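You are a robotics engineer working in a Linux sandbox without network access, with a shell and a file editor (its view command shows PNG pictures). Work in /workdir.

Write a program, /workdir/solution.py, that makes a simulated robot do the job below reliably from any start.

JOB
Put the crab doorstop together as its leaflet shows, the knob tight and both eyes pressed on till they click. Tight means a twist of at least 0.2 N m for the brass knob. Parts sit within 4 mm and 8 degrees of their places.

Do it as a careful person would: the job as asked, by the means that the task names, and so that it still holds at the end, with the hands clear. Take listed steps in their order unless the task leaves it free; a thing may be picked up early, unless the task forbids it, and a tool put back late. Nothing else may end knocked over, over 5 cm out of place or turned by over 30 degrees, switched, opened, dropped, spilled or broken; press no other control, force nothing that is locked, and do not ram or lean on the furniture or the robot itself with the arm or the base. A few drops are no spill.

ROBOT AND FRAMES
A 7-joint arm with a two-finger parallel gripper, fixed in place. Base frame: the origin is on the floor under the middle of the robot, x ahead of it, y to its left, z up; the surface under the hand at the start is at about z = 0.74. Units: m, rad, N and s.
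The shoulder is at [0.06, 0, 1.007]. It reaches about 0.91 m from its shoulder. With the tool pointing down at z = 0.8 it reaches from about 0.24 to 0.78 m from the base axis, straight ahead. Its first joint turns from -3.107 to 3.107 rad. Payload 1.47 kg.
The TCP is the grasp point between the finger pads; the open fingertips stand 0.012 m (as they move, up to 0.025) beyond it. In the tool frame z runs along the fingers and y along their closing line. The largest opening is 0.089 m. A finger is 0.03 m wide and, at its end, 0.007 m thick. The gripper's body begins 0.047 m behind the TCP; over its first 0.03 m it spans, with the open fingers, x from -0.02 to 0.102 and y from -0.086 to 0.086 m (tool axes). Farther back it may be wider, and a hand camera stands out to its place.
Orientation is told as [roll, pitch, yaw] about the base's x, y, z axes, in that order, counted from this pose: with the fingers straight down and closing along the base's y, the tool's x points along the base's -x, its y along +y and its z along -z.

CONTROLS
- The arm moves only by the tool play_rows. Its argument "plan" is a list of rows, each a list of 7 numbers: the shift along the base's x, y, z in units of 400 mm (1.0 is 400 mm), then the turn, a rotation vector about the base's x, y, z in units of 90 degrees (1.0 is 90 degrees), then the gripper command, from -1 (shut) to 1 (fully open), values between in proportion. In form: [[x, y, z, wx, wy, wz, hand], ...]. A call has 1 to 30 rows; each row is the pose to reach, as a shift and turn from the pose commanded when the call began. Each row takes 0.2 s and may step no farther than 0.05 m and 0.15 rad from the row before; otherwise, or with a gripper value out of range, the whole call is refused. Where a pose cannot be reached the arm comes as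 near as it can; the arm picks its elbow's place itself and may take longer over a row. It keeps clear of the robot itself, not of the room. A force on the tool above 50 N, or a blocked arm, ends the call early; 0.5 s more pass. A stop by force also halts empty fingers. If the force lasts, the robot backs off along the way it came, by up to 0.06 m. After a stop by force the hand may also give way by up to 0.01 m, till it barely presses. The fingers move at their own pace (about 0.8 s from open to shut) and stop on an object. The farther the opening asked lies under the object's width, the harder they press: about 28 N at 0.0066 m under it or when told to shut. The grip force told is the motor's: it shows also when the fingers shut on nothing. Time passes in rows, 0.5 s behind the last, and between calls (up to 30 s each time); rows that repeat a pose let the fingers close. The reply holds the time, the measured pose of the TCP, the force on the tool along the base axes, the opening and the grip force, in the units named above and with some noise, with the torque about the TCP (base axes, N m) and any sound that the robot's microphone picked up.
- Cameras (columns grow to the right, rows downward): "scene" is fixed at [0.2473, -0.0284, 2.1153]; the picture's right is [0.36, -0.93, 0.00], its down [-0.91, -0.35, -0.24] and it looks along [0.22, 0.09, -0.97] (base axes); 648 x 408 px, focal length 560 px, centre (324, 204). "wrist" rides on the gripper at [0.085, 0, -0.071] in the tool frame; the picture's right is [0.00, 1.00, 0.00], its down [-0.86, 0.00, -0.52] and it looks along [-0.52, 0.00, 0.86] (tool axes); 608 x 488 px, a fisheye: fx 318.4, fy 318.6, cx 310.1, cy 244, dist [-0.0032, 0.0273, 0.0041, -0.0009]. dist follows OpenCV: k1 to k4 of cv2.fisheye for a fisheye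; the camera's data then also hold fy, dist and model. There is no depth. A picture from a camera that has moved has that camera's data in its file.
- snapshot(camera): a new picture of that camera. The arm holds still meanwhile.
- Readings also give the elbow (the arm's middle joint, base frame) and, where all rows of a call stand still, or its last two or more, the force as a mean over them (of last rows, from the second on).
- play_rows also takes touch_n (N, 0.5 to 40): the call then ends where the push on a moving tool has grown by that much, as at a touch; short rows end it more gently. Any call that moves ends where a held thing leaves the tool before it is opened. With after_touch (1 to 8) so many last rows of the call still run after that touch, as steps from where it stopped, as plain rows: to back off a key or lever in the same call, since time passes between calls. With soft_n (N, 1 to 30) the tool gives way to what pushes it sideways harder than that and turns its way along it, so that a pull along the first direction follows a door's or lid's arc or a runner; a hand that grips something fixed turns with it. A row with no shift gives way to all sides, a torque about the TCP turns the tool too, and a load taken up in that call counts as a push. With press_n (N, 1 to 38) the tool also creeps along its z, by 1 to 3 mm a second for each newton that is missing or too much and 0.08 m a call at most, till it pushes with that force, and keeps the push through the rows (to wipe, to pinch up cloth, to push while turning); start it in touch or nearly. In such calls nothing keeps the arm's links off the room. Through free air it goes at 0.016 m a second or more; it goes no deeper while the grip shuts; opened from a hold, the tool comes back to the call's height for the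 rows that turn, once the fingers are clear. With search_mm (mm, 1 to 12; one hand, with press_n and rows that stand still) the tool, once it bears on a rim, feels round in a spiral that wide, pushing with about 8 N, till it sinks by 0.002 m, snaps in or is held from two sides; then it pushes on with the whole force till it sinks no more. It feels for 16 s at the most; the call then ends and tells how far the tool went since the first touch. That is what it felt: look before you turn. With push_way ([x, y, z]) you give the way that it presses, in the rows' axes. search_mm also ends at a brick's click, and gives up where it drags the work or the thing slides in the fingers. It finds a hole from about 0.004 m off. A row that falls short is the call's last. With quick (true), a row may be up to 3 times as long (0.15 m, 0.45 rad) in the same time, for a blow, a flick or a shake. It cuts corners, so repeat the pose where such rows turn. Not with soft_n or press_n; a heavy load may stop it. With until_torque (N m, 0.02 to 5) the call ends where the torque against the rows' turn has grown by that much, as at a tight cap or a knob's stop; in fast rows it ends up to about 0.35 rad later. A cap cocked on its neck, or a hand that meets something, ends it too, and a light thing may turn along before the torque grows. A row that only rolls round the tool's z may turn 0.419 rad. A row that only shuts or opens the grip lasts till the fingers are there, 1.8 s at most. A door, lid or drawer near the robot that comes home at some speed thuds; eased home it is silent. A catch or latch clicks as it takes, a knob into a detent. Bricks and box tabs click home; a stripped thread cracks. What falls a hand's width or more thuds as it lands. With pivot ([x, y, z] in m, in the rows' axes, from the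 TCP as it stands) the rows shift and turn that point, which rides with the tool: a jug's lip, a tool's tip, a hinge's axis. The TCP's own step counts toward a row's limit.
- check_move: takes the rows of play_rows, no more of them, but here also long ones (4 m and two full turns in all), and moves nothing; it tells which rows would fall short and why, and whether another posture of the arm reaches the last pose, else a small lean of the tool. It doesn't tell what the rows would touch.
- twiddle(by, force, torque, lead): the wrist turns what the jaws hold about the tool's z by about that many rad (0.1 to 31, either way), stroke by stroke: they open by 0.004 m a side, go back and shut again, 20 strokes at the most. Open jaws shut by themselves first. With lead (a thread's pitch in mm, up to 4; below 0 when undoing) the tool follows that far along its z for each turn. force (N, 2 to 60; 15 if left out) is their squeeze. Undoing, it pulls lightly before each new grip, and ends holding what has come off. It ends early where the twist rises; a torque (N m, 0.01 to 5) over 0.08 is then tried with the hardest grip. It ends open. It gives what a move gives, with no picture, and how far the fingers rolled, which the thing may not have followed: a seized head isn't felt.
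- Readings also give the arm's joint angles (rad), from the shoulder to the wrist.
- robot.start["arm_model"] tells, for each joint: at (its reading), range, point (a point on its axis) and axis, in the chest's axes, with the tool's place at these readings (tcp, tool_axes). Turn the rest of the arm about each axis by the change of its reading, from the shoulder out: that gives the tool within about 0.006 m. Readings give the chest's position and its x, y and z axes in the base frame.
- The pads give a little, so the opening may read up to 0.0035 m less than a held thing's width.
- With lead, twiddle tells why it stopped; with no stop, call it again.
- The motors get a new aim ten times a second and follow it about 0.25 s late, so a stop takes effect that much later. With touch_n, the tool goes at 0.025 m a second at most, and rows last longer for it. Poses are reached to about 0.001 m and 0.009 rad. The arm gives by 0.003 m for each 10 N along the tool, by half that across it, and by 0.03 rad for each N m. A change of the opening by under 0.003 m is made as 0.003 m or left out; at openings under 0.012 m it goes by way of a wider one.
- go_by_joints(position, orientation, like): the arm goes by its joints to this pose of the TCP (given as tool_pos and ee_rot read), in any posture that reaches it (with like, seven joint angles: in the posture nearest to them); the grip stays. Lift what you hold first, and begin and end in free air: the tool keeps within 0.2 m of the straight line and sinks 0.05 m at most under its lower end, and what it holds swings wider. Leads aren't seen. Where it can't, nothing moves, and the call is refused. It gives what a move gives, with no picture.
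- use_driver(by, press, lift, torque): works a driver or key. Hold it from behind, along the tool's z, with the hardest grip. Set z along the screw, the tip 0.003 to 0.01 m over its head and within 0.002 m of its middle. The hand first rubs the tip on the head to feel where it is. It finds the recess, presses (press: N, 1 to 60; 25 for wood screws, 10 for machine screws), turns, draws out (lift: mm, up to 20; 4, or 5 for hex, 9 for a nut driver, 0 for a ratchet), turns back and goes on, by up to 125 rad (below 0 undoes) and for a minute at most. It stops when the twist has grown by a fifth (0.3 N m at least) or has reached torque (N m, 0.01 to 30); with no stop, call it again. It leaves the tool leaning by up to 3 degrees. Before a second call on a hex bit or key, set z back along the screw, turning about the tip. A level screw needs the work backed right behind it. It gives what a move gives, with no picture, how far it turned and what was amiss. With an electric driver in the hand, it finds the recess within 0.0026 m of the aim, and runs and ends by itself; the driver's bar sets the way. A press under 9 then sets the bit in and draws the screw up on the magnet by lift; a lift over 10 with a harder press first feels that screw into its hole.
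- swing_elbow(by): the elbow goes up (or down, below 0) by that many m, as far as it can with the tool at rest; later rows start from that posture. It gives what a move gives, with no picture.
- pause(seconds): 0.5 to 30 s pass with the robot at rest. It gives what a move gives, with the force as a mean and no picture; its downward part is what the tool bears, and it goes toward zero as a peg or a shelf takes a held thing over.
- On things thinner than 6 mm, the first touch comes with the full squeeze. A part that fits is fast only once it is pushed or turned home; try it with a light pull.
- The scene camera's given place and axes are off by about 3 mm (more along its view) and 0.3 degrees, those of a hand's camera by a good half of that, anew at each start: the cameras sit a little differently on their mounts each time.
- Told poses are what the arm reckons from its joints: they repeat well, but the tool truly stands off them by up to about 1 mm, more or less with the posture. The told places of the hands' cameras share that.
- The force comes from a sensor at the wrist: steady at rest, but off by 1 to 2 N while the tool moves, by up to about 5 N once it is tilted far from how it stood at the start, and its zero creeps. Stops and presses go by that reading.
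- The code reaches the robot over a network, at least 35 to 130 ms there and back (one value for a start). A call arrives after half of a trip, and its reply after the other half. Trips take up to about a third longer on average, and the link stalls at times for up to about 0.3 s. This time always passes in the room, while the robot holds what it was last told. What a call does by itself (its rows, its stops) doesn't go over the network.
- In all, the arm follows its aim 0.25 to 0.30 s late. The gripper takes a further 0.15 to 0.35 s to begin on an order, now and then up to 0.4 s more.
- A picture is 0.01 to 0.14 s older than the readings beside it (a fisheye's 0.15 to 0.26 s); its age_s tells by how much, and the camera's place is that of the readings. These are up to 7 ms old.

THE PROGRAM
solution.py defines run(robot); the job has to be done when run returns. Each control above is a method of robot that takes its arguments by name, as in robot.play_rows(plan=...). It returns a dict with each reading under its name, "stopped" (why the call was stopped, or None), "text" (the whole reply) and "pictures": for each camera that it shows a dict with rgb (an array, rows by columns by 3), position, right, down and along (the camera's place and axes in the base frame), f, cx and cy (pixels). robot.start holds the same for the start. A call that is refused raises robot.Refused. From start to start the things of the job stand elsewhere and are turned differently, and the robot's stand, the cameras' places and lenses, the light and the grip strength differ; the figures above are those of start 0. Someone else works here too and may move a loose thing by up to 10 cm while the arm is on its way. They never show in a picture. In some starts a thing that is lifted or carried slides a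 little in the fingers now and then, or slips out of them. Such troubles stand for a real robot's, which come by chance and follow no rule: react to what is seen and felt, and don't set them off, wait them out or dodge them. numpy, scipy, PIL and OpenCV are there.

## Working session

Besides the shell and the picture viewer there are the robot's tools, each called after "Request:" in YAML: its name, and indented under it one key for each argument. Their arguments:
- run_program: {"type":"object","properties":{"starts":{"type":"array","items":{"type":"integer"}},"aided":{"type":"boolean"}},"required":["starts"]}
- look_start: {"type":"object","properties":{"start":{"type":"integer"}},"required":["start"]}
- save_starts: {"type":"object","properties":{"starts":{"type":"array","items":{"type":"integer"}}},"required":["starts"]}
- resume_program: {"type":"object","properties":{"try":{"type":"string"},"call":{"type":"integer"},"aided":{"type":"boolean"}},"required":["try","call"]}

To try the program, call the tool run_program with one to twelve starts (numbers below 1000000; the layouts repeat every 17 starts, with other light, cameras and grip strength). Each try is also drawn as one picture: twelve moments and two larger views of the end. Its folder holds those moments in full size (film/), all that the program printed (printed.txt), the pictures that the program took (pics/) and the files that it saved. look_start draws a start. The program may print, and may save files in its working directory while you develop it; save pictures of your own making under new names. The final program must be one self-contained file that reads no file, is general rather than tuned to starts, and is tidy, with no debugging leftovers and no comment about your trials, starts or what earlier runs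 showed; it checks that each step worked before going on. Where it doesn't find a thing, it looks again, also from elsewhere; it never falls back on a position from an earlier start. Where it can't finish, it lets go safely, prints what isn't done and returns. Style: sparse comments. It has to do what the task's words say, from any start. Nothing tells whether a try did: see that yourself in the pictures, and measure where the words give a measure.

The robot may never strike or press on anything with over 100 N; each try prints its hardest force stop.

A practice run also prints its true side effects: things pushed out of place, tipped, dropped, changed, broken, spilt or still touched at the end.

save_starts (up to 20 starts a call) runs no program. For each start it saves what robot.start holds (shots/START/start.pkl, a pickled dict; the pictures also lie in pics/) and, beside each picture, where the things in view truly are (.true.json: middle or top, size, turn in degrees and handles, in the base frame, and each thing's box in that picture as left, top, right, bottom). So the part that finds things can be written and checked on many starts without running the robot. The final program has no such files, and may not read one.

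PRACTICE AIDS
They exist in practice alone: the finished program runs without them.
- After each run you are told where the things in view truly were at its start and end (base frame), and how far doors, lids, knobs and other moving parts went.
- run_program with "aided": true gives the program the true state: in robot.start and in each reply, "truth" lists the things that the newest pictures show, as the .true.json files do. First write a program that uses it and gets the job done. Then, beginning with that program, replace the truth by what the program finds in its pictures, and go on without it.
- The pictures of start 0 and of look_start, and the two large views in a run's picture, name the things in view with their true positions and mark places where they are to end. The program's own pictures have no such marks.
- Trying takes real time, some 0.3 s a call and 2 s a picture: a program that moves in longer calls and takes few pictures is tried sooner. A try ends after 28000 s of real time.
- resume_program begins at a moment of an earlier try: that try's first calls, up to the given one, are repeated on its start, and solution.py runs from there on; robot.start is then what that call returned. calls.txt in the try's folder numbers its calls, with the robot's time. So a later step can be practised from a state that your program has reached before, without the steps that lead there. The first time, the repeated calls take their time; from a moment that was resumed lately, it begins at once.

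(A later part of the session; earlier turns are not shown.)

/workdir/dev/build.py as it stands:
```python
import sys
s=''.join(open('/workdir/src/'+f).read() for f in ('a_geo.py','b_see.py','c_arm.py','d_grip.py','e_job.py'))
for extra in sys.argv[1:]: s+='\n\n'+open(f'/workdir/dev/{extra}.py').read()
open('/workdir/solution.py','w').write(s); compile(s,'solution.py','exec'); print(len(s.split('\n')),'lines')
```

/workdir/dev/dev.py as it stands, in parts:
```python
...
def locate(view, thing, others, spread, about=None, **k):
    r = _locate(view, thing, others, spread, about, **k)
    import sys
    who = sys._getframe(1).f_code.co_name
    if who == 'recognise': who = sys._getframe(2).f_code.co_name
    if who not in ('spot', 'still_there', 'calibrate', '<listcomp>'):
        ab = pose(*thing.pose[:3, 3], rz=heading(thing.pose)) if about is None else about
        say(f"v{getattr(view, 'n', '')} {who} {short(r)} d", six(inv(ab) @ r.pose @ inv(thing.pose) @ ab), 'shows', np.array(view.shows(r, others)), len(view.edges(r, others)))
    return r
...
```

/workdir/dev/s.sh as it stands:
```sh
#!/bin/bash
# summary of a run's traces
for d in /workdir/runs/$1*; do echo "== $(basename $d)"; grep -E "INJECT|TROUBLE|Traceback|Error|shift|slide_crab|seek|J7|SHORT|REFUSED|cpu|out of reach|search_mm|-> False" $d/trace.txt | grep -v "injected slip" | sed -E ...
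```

```bash
cd /workdir && sed -i "s/('spot', 'still_there',/('spot', 'outlined_poses', 'still_there',/" dev/dev.py && cp -r src src_ctx9
python dev/build.py dev inj3
```

```text
1979 lines
```

Request:
run_program:
  starts: [202,204,205,207,208,209]
  aided: true

```text
start 202: the program ran to its end; ended at 1061 s after 612 calls; force stops 0; side effects: none; picture: runs/046_start202/film.png
truly, at the start (base frame, m): walking leg middle [0.608, 0.345, 0.775], turned 178.0 degrees; swimming paddle middle [0.609, 0.31, 0.769], turned 178.0 degrees; walking leg middle [0.606, 0.275, 0.775], turned 178.0 degrees; pincer middle [0.596, 0.24, 0.778], turned 178.0 degrees; walking leg middle [0.604, 0.205, 0.775], turned 178.0 degrees; walking leg middle [0.631, -0.152, 0.775], turned 149.0 degrees; pincer middle [0.605, -0.177, 0.778], turned 149.0 degrees; walking leg middle [0.595, -0.212, 0.775], turned 149.0 degrees; walking leg middle [0.578, -0.242, 0.775], turned 149.0 degrees; swimming paddle middle [0.561, -0.273, 0.769], turned 149.0 degrees; carapace middle [0.745, 0.317, 0.752], turned -86.0 degrees; brass knob middle [0.627, -0.056, 0.751], turned -63.0 degrees; crab eye middle [0.808, -0.231, 0.752], turned -75.0 degrees; crab eye middle [0.768, -0.297, 0.752], turned -60.0 degrees; peg board middle [0.586, -0.207, 0.755], turned -121.0 degrees
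truly, at the end (base frame, m): walking leg middle [0.763, 0.131, 0.769], turned 62.0 degrees; swimming paddle middle [0.792, -0.012, 0.763], turned -30.0 degrees; walking leg middle [0.723, 0.146, 0.769], turned 88.0 degrees; pincer middle [0.638, 0.097, 0.772], turned 152.0 degrees; walking leg middle [0.681, 0.134, 0.769], turned 115.0 degrees; walking leg middle [0.681, -0.054, 0.769], turned -115.0 degrees; pincer middle [0.638, -0.017, 0.772], turned -152.0 degrees; walking leg middle [0.723, -0.065, 0.769], turned -88.0 degrees; walking leg middle [0.763, -0.051, 0.769], turned -62.0 degrees; swimming paddle middle [0.792, 0.091, 0.763], turned 30.0 degrees; carapace middle [0.72, 0.039, 0.782], turned -90.0 degrees; brass knob middle [0.72, 0.04, 0.806], turned -23.0 degrees; crab eye middle [0.677, 0.023, 0.796], turned -104.0 degrees; crab eye middle [0.678, 0.057, 0.796], turned 165.0 degrees; peg board middle [0.596, 0.275, 0.755], turned -92.0 degrees; green pane middle [0.575, 0.49, 0.795], turned 0.0 degrees
The crab doorstop is together.

start 204: the program ran to its end; ended at 1335 s after 719 calls; force stops 0; side effects: none; picture: runs/046_start204/film.png
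truly, at the start (base frame, m): walking leg middle [0.557, 0.413, 0.775], turned -163.0 degrees; swimming paddle middle [0.569, 0.38, 0.769], turned -163.0 degrees; walking leg middle [0.578, 0.346, 0.775], turned -163.0 degrees; pincer middle [0.579, 0.31, 0.778], turned -163.0 degrees; walking leg middle [0.598, 0.279, 0.775], turned -163.0 degrees; walking leg middle [0.569, -0.148, 0.775], turned -155.0 degrees; pincer middle [0.575, -0.183, 0.778], turned -155.0 degrees; walking leg middle [0.598, -0.211, 0.775], turned -155.0 degrees; walking leg middle [0.613, -0.243, 0.775], turned -155.0 degrees; swimming paddle middle [0.629, -0.274, 0.769], turned -155.0 degrees; carapace middle [0.728, 0.292, 0.752], turned -89.0 degrees; brass knob middle [0.732, -0.178, 0.751], turned -108.0 degrees; crab eye middle [0.771, -0.275, 0.752], turned -86.0 degrees; crab eye middle [0.726, -0.299, 0.752], turned -117.0 degrees; peg board middle [0.568, 0.343, 0.755], turned -73.0 degrees; green pane middle [0.575, 0.49, 0.795], turned 0.0 degrees
truly, at the end (base frame, m): walking leg middle [0.748, 0.112, 0.769], turned 59.0 degrees; swimming paddle middle [0.775, 0.072, 0.763], turned 29.0 degrees; walking leg middle [0.707, 0.128, 0.769], turned 86.0 degrees; pincer middle [0.621, 0.08, 0.772], turned 150.0 degrees; walking leg middle [0.665, 0.117, 0.769], turned 112.0 degrees; walking leg middle [0.662, -0.071, 0.769], turned -116.0 degrees; pincer middle [0.619, -0.033, 0.772], turned -153.0 degrees; walking leg middle [0.703, -0.083, 0.769], turned -90.0 degrees; walking leg middle [0.744, -0.07, 0.769], turned -64.0 degrees; swimming paddle middle [0.774, -0.03, 0.763], turned -31.0 degrees; carapace middle [0.704, 0.022, 0.782], turned -90.0 degrees; brass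 knob middle [0.702, 0.022, 0.806], turned -132.0 degrees; crab eye middle [0.661, 0.006, 0.796], turned -87.0 degrees; crab eye middle [0.661, 0.04, 0.796], turned 165.0 degrees; peg board middle [0.568, 0.343, 0.755], turned -73.0 degrees; green pane middle [0.575, 0.49, 0.795], turned 0.0 degrees
The crab doorstop is together.

start 205: the program ran to its end; ended at 1315 s after 754 calls; force stops 0; side effects: none; picture: runs/046_start205/film.png
truly, at the start (base frame, m): walking leg middle [0.461, 0.309, 0.775], turned -151.0 degrees; swimming paddle middle [0.479, 0.279, 0.769], turned -151.0 degrees; walking leg middle [0.495, 0.248, 0.775], turned -151.0 degrees; pincer middle [0.504, 0.213, 0.778], turned -151.0 degrees; walking leg middle [0.529, 0.187, 0.775], turned -151.0 degrees; walking leg middle [0.541, -0.156, 0.775], turned 176.0 degrees; pincer middle [0.529, -0.19, 0.778], turned 176.0 degrees; walking leg middle [0.536, -0.226, 0.775], turned 176.0 degrees; walking leg middle [0.534, -0.26, 0.775], turned 176.0 degrees; swimming paddle middle [0.533, -0.295, 0.769], turned 176.0 degrees; carapace middle [0.744, 0.349, 0.752], turned -102.0 degrees; brass knob middle [0.777, -0.082, 0.751], turned -106.0 degrees; crab eye middle [0.806, -0.251, 0.752], turned -83.0 degrees; crab eye middle [0.7, -0.309, 0.752], turned -87.0 degrees; peg board middle [0.526, -0.225, 0.755], turned -94.0 degrees
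truly, at the end (base frame, m): walking leg middle [0.737, 0.121, 0.769], turned 63.0 degrees; swimming paddle middle [0.767, 0.082, 0.763], turned 31.0 degrees; walking leg middle [0.696, 0.135, 0.769], turned 89.0 degrees; pincer middle [0.612, 0.084, 0.772], turned 153.0 degrees; walking leg middle [0.655, 0.123, 0.769], turned 115.0 degrees; walking leg middle [0.659, -0.065, 0.769], turned -113.0 degrees; pincer middle [0.615, -0.029, 0.772], turned -151.0 degrees; walking leg middle [0.7, -0.076, 0.769], turned -87.0 degrees; walking leg middle [0.741, -0.061, 0.769], turned -61.0 degrees; swimming paddle middle [0.769, -0.021, 0.763], turned -29.0 degrees; carapace middle [0.697, 0.029, 0.782], turned -89.0 degrees; brass knob middle [0.696, 0.029, 0.806], turned -125.0 degrees; crab eye middle [0.655, 0.011, 0.796], turned -163.0 degrees; crab eye middle [0.654, 0.045, 0.796], turned -14.0 degrees; peg board middle [0.486, 0.243, 0.755], turned -61.0 degrees; green pane middle [0.575, 0.49, 0.795], turned 0.0 degrees
The crab doorstop is together.

start 207: the program ran to its end; ended at 1083 s after 648 calls; force stops 0; side effects: none; picture: runs/046_start207/film.png
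truly, at the start (base frame, m): walking leg middle [0.524, 0.253, 0.775], turned -156.0 degrees; swimming paddle middle [0.539, 0.222, 0.769], turned -156.0 degrees; walking leg middle [0.552, 0.189, 0.775], turned -156.0 degrees; pincer middle [0.557, 0.153, 0.778], turned -156.0 degrees; walking leg middle [0.58, 0.125, 0.775], turned -156.0 degrees; walking leg middle [0.65, -0.119, 0.775], turned 158.0 degrees; pincer middle [0.628, -0.148, 0.778], turned 158.0 degrees; walking leg middle [0.624, -0.184, 0.775], turned 158.0 degrees; walking leg middle [0.61, -0.216, 0.775], turned 158.0 degrees; swimming paddle middle [0.598, -0.249, 0.769], turned 158.0 degrees; carapace middle [0.731, 0.314, 0.752], turned -91.0 degrees; brass knob middle [0.757, -0.197, 0.751], turned -88.0 degrees; crab eye middle [0.764, -0.143, 0.752], turned -121.0 degrees; crab eye middle [0.811, -0.274, 0.752], turned -75.0 degrees; peg board middle [0.614, -0.18, 0.755], turned -112.0 degrees
truly, at the end (base frame, m): walking leg middle [0.75, 0.132, 0.769], turned 62.0 degrees; swimming paddle middle [0.78, 0.092, 0.763], turned 30.0 degrees; walking leg middle [0.71, 0.147, 0.769], turned 88.0 degrees; pincer middle [0.625, 0.098, 0.772], turned 152.0 degrees; walking leg middle [0.669, 0.135, 0.769], turned 115.0 degrees; walking leg middle [0.668, -0.053, 0.769], turned -115.0 degrees; pincer middle [0.625, -0.016, 0.772], turned -152.0 degrees; walking leg middle [0.71, -0.065, 0.769], turned -88.0 degrees; walking leg middle [0.751, -0.05, 0.769], turned -62.0 degrees; swimming paddle middle [0.779, -0.01, 0.763], turned -30.0 degrees; carapace middle [0.708, 0.042, 0.782], turned -90.0 degrees; brass knob middle [0.707, 0.041, 0.806], turned -111.0 degrees; crab eye middle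 [0.666, 0.025, 0.796], turned -164.0 degrees; crab eye middle [0.666, 0.059, 0.796], turned 44.0 degrees; peg board middle [0.542, 0.185, 0.755], turned -66.0 degrees; green pane middle [0.575, 0.49, 0.795], turned 0.0 degrees
The crab doorstop is together.

start 208: the program ran to its end; ended at 1042 s after 608 calls; force stops 0; side effects: none; picture: runs/046_start208/film.png
truly, at the start (base frame, m): walking leg middle [0.526, 0.24, 0.775], turned 154.0 degrees; swimming paddle middle [0.512, 0.208, 0.769], turned 154.0 degrees; walking leg middle [0.495, 0.177, 0.775], turned 154.0 degrees; pincer middle [0.471, 0.15, 0.778], turned 154.0 degrees; walking leg middle [0.464, 0.114, 0.775], turned 154.0 degrees; walking leg middle [0.488, -0.13, 0.775], turned -168.0 degrees; pincer middle [0.486, -0.166, 0.778], turned -168.0 degrees; walking leg middle [0.503, -0.199, 0.775], turned -168.0 degrees; walking leg middle [0.51, -0.233, 0.775], turned -168.0 degrees; swimming paddle middle [0.519, -0.267, 0.769], turned -168.0 degrees; carapace middle [0.672, 0.26, 0.752], turned -91.0 degrees; brass knob middle [0.652, -0.147, 0.751], turned -53.0 degrees; crab eye middle [0.798, -0.262, 0.752], turned -83.0 degrees; crab eye middle [0.71, -0.325, 0.752], turned -108.0 degrees; peg board middle [0.486, 0.182, 0.755], turned -116.0 degrees; peg board middle [0.493, -0.201, 0.755], turned -78.0 degrees
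truly, at the end (base frame, m): walking leg middle [0.695, 0.133, 0.769], turned 89.0 degrees; swimming paddle middle [0.767, 0.081, 0.763], turned 31.0 degrees; walking leg middle [0.654, 0.121, 0.769], turned 117.0 degrees; pincer middle [0.612, 0.082, 0.772], turned 153.0 degrees; walking leg middle [0.737, 0.12, 0.769], turned 63.0 degrees; walking leg middle [0.659, -0.067, 0.769], turned -114.0 degrees; pincer middle [0.615, -0.031, 0.772], turned -150.0 degrees; walking leg middle [0.701, -0.078, 0.769], turned -86.0 degrees; walking leg middle [0.741, -0.062, 0.769], turned -60.0 degrees; swimming paddle middle [0.77, -0.022, 0.763], turned -28.0 degrees; carapace middle [0.697, 0.028, 0.782], turned -89.0 degrees; brass knob middle [0.696, 0.028, 0.806], turned -79.0 degrees; crab eye middle [0.655, 0.01, 0.796], turned 135.0 degrees; crab eye middle [0.654, 0.044, 0.796], turned -103.0 degrees; peg board middle [0.486, 0.182, 0.755], turned -116.0 degrees; green pane middle [0.575, 0.49, 0.795], turned 0.0 degrees
The crab doorstop is together.

start 209: the program ran to its end; ended at 1202 s after 704 calls; force stops 0; side effects: none; picture: runs/046_start209/film.png
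truly, at the start (base frame, m): walking leg middle [0.522, 0.289, 0.775], turned -151.0 degrees; swimming paddle middle [0.541, 0.259, 0.769], turned -151.0 degrees; walking leg middle [0.556, 0.228, 0.775], turned -151.0 degrees; pincer middle [0.565, 0.192, 0.778], turned -151.0 degrees; walking leg middle [0.591, 0.166, 0.775], turned -151.0 degrees; walking leg middle [0.605, -0.146, 0.775], turned 145.0 degrees; pincer middle [0.577, -0.17, 0.778], turned 145.0 degrees; walking leg middle [0.565, -0.204, 0.775], turned 145.0 degrees; walking leg middle [0.545, -0.232, 0.775], turned 145.0 degrees; swimming paddle middle [0.526, -0.262, 0.769], turned 145.0 degrees; carapace middle [0.741, 0.245, 0.752], turned -95.0 degrees; brass knob middle [0.795, -0.095, 0.751], turned -84.0 degrees; crab eye middle [0.699, -0.168, 0.752], turned -53.0 degrees; crab eye middle [0.713, -0.285, 0.752], turned -114.0 degrees; peg board middle [0.556, -0.198, 0.755], turned -125.0 degrees; crab belly middle [0.72, 0.04, 0.775], turned -90.0 degrees
truly, at the end (base frame, m): walking leg middle [0.759, 0.151, 0.769], turned 62.0 degrees; swimming paddle middle [0.788, 0.01, 0.763], turned -28.0 degrees; walking leg middle [0.719, 0.166, 0.769], turned 87.0 degrees; pincer middle [0.635, 0.12, 0.772], turned 148.0 degrees; walking leg middle [0.678, 0.155, 0.769], turned 112.0 degrees; walking leg middle [0.675, -0.033, 0.769], turned -116.0 degrees; pincer middle [0.632, 0.006, 0.772], turned -155.0 degrees; walking leg middle [0.718, -0.045, 0.769], turned -87.0 degrees; walking leg middle [0.759, -0.031, 0.769], turned -61.0 degrees; swimming paddle middle [0.787, 0.112, 0.763], turned 32.0 degrees; carapace middle [0.716, 0.06, 0.782], turned -90.0 degrees; brass knob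 middle [0.716, 0.06, 0.806], turned -109.0 degrees; crab eye middle [0.674, 0.077, 0.796], turned 16.0 degrees; crab eye middle [0.674, 0.043, 0.796], turned -113.0 degrees; peg board middle [0.547, 0.226, 0.755], turned -59.0 degrees; green pane middle [0.575, 0.49, 0.795], turned 0.0 degrees
The crab doorstop is together.
```

```bash
cd /workdir && cp dev/solution_038.py solution.py; dev/s.sh 046 100 18; for d in runs/046*; do grep -A7 slide_crab $d/trace.txt | grep -E "twiddle|track_crab shell" | sed -E 's/ +/ /g; s/\{[^}]*\}.*fingers//; s/shell\[[^]]*\]//' | cut -c1-100; done
```

```text
== 046_start202
[293 652] INJECT drop eye[640,52,95,0,14,-0]
[317 691] seek eye [616.37 51.06 15. ] v 49 eye[605,58,5,65,63,70] [84. 1. 1. 0]
[317 691] shift eye[605,58,5,65,63,70] w25,awk24 [598,49,5,48,-86,-95]
[346 749] shift eye[598,49,5,48,-86,-95] w15,awk26 [588,56,0,0,0,118]
[406 858] INJECT drop eye[664,68,94,-0,20,0]
[432 900] seek eye [634.88 55.57 15. ] v 66 eye[627,65,5,80,30,33] [84. 0.85 1. 0]
[432 900] shift eye[627,65,5,80,30,33] w25,awk24 [600,42,5,69,-56,-62]
[460 956] shift eye[600,42,5,69,-56,-62] w15,awk26 [588,40,0,0,0,41]
[471 976] SHORT would fall short: row 16, 17, 18, 19, 20, 21 (row 16: joint 7 at its end (1 is at th
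[524 1061] cpu 55
The crab doorstop is together.
== 046_start204
[ 21 38] slide_crab 
[239 394] TROUBLE the carapace is not where it was
[262 434] seek shell [727.82 323.79 15. ] v 45 shell[737,345,0,0,0,-87] [0. 0.91 0.89 0]
[298 501] TROUBLE the brass knob has slipped from the fingers
[322 543] seek knob [730.55 30.46 15. ] v 56 knob[706,32,62,0,1,150] [1.18 0.9 0.73 0]
[336 598] TROUBLE the brass knob is caught
[384 905] INJECT drop eye[654,73,97,0,7,0]
[408 942] seek eye [664.46 104.6 15. ] v 70 eye[657,73,35,0,-0,-49] [0.29 0.95 0.93 0]
[443 1010] INJECT drop eye[613,116,94,-0,7,0]
[469 1050] seek eye [648.19 112.8 15. ] v 80 eye[653,133,5,83,-15,-17] [84. 0.92 0.65 0]
[469 1050] slide_crab 
[485 1107] slide_crab 
[519 1172] seek eye [597.86 175.73 15. ] v 90 eye[608,181,5,77,-37,-41] [84. 1. 0.88 1. ]
[519 1172] shift eye[608,181,5,77,-37,-41] w15,awk16 [599,163,5,54,-79,-88]
[552 1240] shift eye[599,163,5,54,-79,-88] w15,awk26 [572,168,0,0,0,-51]
[612 1335] cpu 82
The crab doorstop is together.
== 046_start205
[ 21 39] slide_crab 
[ 33 66] shift knob[777,-82,-0,0,0,0] w31,awk7 [748,-152,0,0,0,0]
[141 242] TROUBLE the held thing left the tool
[165 282] seek leg [ 546.65 -249.99 15. ] v 26 leg[586,-242,21,-0,0,-175] [0.29 0.93 0.9 0.9 ]
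[353 766] INJECT drop eye[635,76,99,0,-0,-0]
[377 804] seek eye [579.99 30.16 15. ] v 60 eye[579,36,5,84,0,0] [84. 1. 1. 0]
[377 804] shift eye[579,36,5,84,0,0] w15,awk16 [582,46,5,75,-43,-47]
[404 861] shift eye[582,46,5,75,-43,-47] w15,awk26 [572,40,0,0,0,60]
[462 964] INJECT drop eye[644,111,95,-0,20,0]
[488 1009] seek eye [640.12 83.49 15. ] v 77 eye[626,88,39,90,41,36] [97.02 0.93 0.93 0]
[488 1009] shift eye[626,88,39,90,41,36] w15,awk26 [600,21,5,59,-72,-80]
[497 1033] TROUBLE the fingers did not get the eye
[521 1076] seek eye [639.43 84.09 15. ] v 84 eye[627,89,39,95,42,34] [102.12 0.82 0.74 0]
[521 1076] shift eye[627,89,39,95,42,34] w17,awk30 [548,49,5,79,-30,-34]
[532 1115] TROUBLE the fingers did not get the eye
[553 1149] seek eye [609.77 129.12 15. ] v 91 eye[598,135,5,69,57,63] [84. 1. 1. 0]
[553 1149] shift eye[598,135,5,69,57,63] w15,awk26 [592,140,5,18,-110,-122]
[581 1208] shift eye[592,140,5,18,-110,-122] w15,awk26 [588,152,0,0,0,79]
The crab doorstop is together.
== 046_start207
[ 21 35] slide_crab 
[277 459] shift knob[756,-196,-0,0,0,0] w31,awk7 [732,-200,0,0,0,0]
[328 697] INJECT drop eye[598,87,97,3,6,59]
[352 735] seek eye [639.86 51.14 15. ] v 53 eye[648,52,5,77,-38,-43] [84. 0.88 0.88 0]
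[352 735] shift eye[648,52,5,77,-38,-43] w15,awk30 [582,47,5,77,-38,-43]
[381 790] shift eye[582,47,5,77,-38,-43] w15,awk26 [572,40,0,0,0,36]
[439 886] INJECT drop eye[614,36,94,5,20,29]
[465 926] seek eye [595.44 8.99 15. ] v 70 eye[585,7,5,60,71,79] [84. 0.91 1. 1. ]
[465 926] shift eye[585,7,5,60,71,79] w25,awk24 [584,26,5,68,-58,-64]
[494 981] shift eye[584,26,5,68,-58,-64] w15,awk26 [572,24,0,0,0,39]
[505 999] SHORT would fall short: row 17, 18, 19, 20, 21 (row 17: joint 7 at its end (1 is at the sh
[558 1082] cpu 70
The crab doorstop is together.
== 046_start208
[ 21 35] slide_crab 
[ 35 62] shift shell[670,260,-0,-0,0,-90] w38,awk0 [683,296,0,-0,-0,-120]
[317 682] INJECT drop eye[696,118,97,0,7,0]
[341 720] seek eye [710.88 119.97 15. ] v 53 eye[702,124,35,65,-7,-10] [65.97 1. 0.89 0]
[341 720] shift eye[702,124,35,65,-7,-10] w15,awk26 [652,216,0,0,0,17]
[411 846] INJECT drop eye[679,79,95,-0,20,-0]
[435 883] seek eye [745.47 87.45 15. ] v 68 eye[693,94,48,40,126,89] [109.36 0.85 0.82 1. ]
[435 883] shift eye[693,94,48,40,126,89] w25,awk24 [646,208,5,45,-88,-98]
[464 943] shift eye[646,208,5,45,-88,-98] w15,awk26 [636,216,0,0,0,-5]
[525 1042] cpu 53
The crab doorstop is together.
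== 046_start209
[ 21 33] shift shell[739,243,-0,-0,0,-95] w38,awk7 [732,280,0,0,0,174]
[ 39 67] shift knob[794,-95,0,-0,-0,-0] w31,awk7 [748,-152,0,0,0,-0]
[289 476] search [0, -0, -0]
[320 524] search [0, 0, -0] | stopped in row 12: it sank and bears again, or is held from two sides
[337 711] INJECT drop eye[660,-21,98,0,-0,0]
[361 748] seek eye [666.59 -36.52 15. ] v 54 eye[646,-24,5,80,28,31] [84. 0.95 0.94 0]
[390 805] slide_crab 
[405 847] slide_crab 
[440 914] seek eye [628.33 -45.99 15. ] v 67 eye[623,-36,5,82,19,21] [84. 0.96 1. 0]
[440 914] shift eye[623,-36,5,82,19,21] w15,awk26 [604,-59,5,84,-2,-2]
[468 965] shift eye[604,-59,5,84,-2,-2] w15,awk26 [604,-72,0,0,0,116]
[500 1029] INJECT drop eye[736,-2,97,0,-0,-0]
[524 1065] seek eye [757.72 -1.66 15. ] v 81 eye[737,-6,44,114,35,21] [119.02 0.78 0.79 0]
[524 1065] shift eye[737,-6,44,114,35,21] w15,awk30 [532,-29,5,81,25,28]
[550 1113] shift eye[532,-29,5,81,25,28] w15,awk26 [540,-40,0,0,0,34]
[607 1202] cpu 74
The crab doorstop is together.
[481 1103] twiddle  rolled: 0.297 | strokes: 2 | stopped: the twist at the wrist rose to the torque 
[485 1107] v84 track_crab  d [ 7.81 1.11 0.07 0. -0. 0.09] shows [0.89 0.94] 166
[497 1140] twiddle  rolled: 0.262 | strokes: 2 | stopped: the twist at the wrist rose to the torque 
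[501 1144] v86 track_crab  d [-2.95 -3.16 -0.13 -0. 0. -0.24] shows [0.44 0.86] 167
[501 1144] v86 track_crab  d [-6.36 -4.26 0.2 0. -0. -2.4 ] shows [0.85 0.91] 164
[401 843] twiddle  rolled: 0.349 | strokes: 2 | stopped: the twist at the wrist rose to the torque a
[405 847] v61 track_crab  d [-4.4 -1.22 -0.37 -0. -0. -0.15] shows [0.84 0.93] 117
[416 876] twiddle  rolled: 0.017 | strokes: 2 | stopped: the twist at the wrist rose to the torque a
[420 881] v63 track_crab  d [ 1.67 -0.4 0.52 -0. 0. -0.86] shows [0.41 0.81] 148
[420 881] v63 track_crab  d [ 9.3 -1.64 -0.17 -0. -0. -0.3 ] shows [0.9 0.87] 153
```

```bash
cd /workdir && awk -F'[][]' '{split($2,a," "); if (a[1]>=289 && a[1]<=375) print}' runs/046_start204/trace.txt | grep -E "twiddle|TROUBLE|track_held|shut on|grasp|touch_n.: 5|confirm" | sed -E 's/ +/ /g; s/Tz [^ ]+ //; s/the twist at the wrist//; s/.lead.: //' | cut -c1-170; grep -l "shut on nothing" runs/0[34]*/trace.txt; python dev/build.py; md5sum solution.py; awk 'length>120' solution.py | wc -l; diff dev/solution_038.py solution.py; python -m pyflakes solution.py 2>&1 | head
```

```text
[292 490] shut on 30.5
[293 491] play_rows {'touch_n': 5} z 39.8 F [ 0.4 -0.4 1.6] gap 0.0308 
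[296 496] v52 track_held knob[705.6,32.8,86.2,0.3,0.1,0.5] d [-0.03 -0.81 -0.6 0.04 -0.03 0.01] shows [0.38 0.43] 40
[296 496] v52 track_held knob[705.8,31.8,74.1,0.0,0.9,0.5] d [ 0.35 0.24 11.54 -0.29 -0.84 0.01] shows [0.81 0.73] 42
[298 501] play_rows {'touch_n': 5} z 109.9 F [-0.5 -1. 9.5] gap 0.0 stopped in row 10: touch
[298 501] TROUBLE the brass knob has slipped from the fingers
[325 554] v59 grasp knob[706.3,32.8,62.1,0.4,1.5,150.5] d [-0.15 -0.19 0.11 -0.01 -0.02 -0.24] shows [0.92 0.98] 52
[330 561] shut on 31.6
[331 591] twiddle {'by': -31.0, -1.25, 'torque': 1} z 87.8 F [ 0.3 -0.2 0.6] gap 0.0476 fingers rolled: -1.117 | strokes: 3 | stopped: it turns too hard, or the strokes s
[332 593] shut on 31.6
[333 594] play_rows {'touch_n': 5} z 87.9 F [0.3 0. 0.5] gap 0.0316 stopped in row 2: touch
[336 598] TROUBLE the brass knob is caught
[353 624] v63 grasp knob[705.7,31.7,61.0,-0.9,0.8,64.3] d [-1.98 -0.72 0.02 -0.01 -0.03 0.1 ] shows [0.87 0.95] 52
[358 632] shut on 31.6
[359 702] twiddle {'by': -31.0, -1.25, 'torque': 1} z 95.6 F [ 0.3 -0.3 -0.7] gap 0.0316 fingers rolled: -14.486 | strokes: 6 | stopped: it has come off its thread and is
[360 703] shut on 31.6
[361 704] play_rows {'touch_n': 5} z 107.9 F [ 0.3 -0.6 -0.9] gap 0.0316 
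[365 712] v64 track_held knob[705.3,32.6,84.7,-0.1,-0.3,0.9] d [-0.07 0.1 0.83 0.08 0.01 -0.01] shows [0.84 0.68] 38
[367 717] play_rows {'touch_n': 5} z 90.3 F [ 0.3 -0.2 0.7] gap 0.0308 stopped in row 11: touch
[368 782] twiddle {'by': 31.0, 1.25, 'torque': 0.3} z 86.9 F [0. 0. 0.6] gap 0.0468 fingers rolled: 18.675 | strokes: 7
[369 846] twiddle {'by': 31.0, 1.25, 'torque': 0.3} z 84.1 F [ 0.1 -0.1 0.4] gap 0.0465 fingers rolled: 15.708 | strokes: 6
[370 882] twiddle {'by': 23.616999999999997, 1.25, 'torque': 0.3} z 84.0 F [-0.1 -0.2 0.4] gap 0.0451 fingers rolled: 3.194 | strokes: 4 | stopped:  rose to the torque as
[372 885] confirm knob[705.7,32.9,55.0,0.0,-0.1,1.6] [0.0,0.0,55.0,0.0,0.0,0.0]
[374 886] v65 confirm knob[705.9,32.8,54.8,0.1,0.4,1.9] d [ 0.24 -0.13 -0.19 0.04 0.41 0.29] shows [0.81 0.84] 52
1866 lines
5268f15d1c203fea84c3030a39a61da2  solution.py
0
328a329,330
> # The shifts and turns that are open to a thing that lies on the table.
> FLAT = np.array([1, 1, 0, 0, 0, 1])
474a477,483
>     def crispness(self, thing, others):
>         """A shadow is as black as an eye, but its edges are soft: above 0 for an eye, below for a shadow."""
>         if thing.kind != 'eye':
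>             return 0
>         _, _, weight, offset = self.measure(moved(thing.pose, self.edges(thing, others)), 2)
>         return np.mean(weight * (abs(offset) < 1.1)) - 0.24
> 
670,671c679
<     families = [(np.array([pose(rz=yaw) @ rest for yaw in range(0, 360, 10)]), np.array([1, 1, 0, 0, 0, 1]), 2)
<                 for rest in RESTS[kind]]
---
>     families = [(np.array([pose(rz=yaw) @ rest for yaw in range(0, 360, 10)]), FLAT, 2) for rest in RESTS[kind]]
689a698,705
> def outlined_poses(views, kind, near):
>     """Poses in which a part that lies on its side near this place has its edges where a picture has some."""
>     for k, yaw in enumerate(range(0, 360, 10)):
>         thing = Thing(kind, pose(rz=yaw) @ RESTS[kind][1])
>         thing.pose = pose(*(near - thing.middle)[:2]) @ thing.pose
>         yield locate(views[k % len(views)], thing, [], (12, 12, 0.01, 0.01, 0.01, 6)).pose, FLAT
> 
> 
704c720,721
<         merits = [view.shows(thing, others)[0] + overlap(view, layer, thing) + 0.3 * view.bore(thing)
---
>         merits = [view.shows(thing, others)[0] + overlap(view, layer, thing)
>                   + 0.3 * view.bore(thing) + 2 * view.crispness(thing, others)
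710c727,730
<     ranked = [settle(frame, free) for frame, free in likely_poses(views, layers, kind, near)]
---
>     guesses = list(likely_poses(views, layers, kind, near))
>     if guesses and kind == 'eye':
>         guesses += outlined_poses(views, kind, near)
>     ranked = [settle(frame, free) for frame, free in guesses]
962a983,986
>     def relax(self):
>         """Takes a sideways load off the arm."""
>         self.move(pose(*(self.tool - self.aim)[:2, 3]) @ self.aim)
> 
1111c1135,1136
< KNOB_TORQUE = 0.3
---
> # The knob's twist in N m, and the most that it is turned, in rad.
> KNOB_TORQUE, KNOB_TURN = 0.3, 58
1612,1614c1637,1640
<         handle = self.anchor()
<         ways = [grip for grip in grips(handle.kind)
<                 if all(self.fits(handle, at, grip) for at in (handle.pose, pose(*shift) @ handle.pose))]
---
>         """Slides the crab over the table by its stud, boss or knob, whichever is on top."""
>         handle = next((part for part in self.fitted() if part.kind == 'knob'), self.anchor())
>         ways = [grip for grip in grips(handle.kind) if not (handle.kind == 'knob' and grip.awkward)
>                 and all(self.fits(handle, at, grip) for at in (handle.pose, pose(*shift) @ handle.pose))]
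1620c1646,1652
<         self.arm.move(pose(*np.multiply(shift, 1 + 3.5 / norm(shift))) @ self.arm.aim, 4)
---
>         # The knob is pulled up a little, or the heavy crab would slew round it.
>         start, pull = self.arm.aim, 3 * (handle.kind == 'knob')
>         end = pose(*np.multiply(shift, 1 + 3.5 / norm(shift))) @ start
>         self.arm.follow(between(raised(start, pull), raised(end, pull), 4) + [end])
>         self.arm.relax()
>         if handle.kind == 'knob':
>             self.arm.twist(KNOB_TURN, KNOB_TORQUE)
1706c1738
<         rolled, tight = self.arm.twist(58, KNOB_TORQUE)
---
>         rolled, tight = self.arm.twist(KNOB_TURN, KNOB_TORQUE)
python3.13: No module named pyflakes
```

```bash
cd /workdir && cp solution.py dev/solution_047.py; md5sum solution.py
```

```text
5268f15d1c203fea84c3030a39a61da2  solution.py
```

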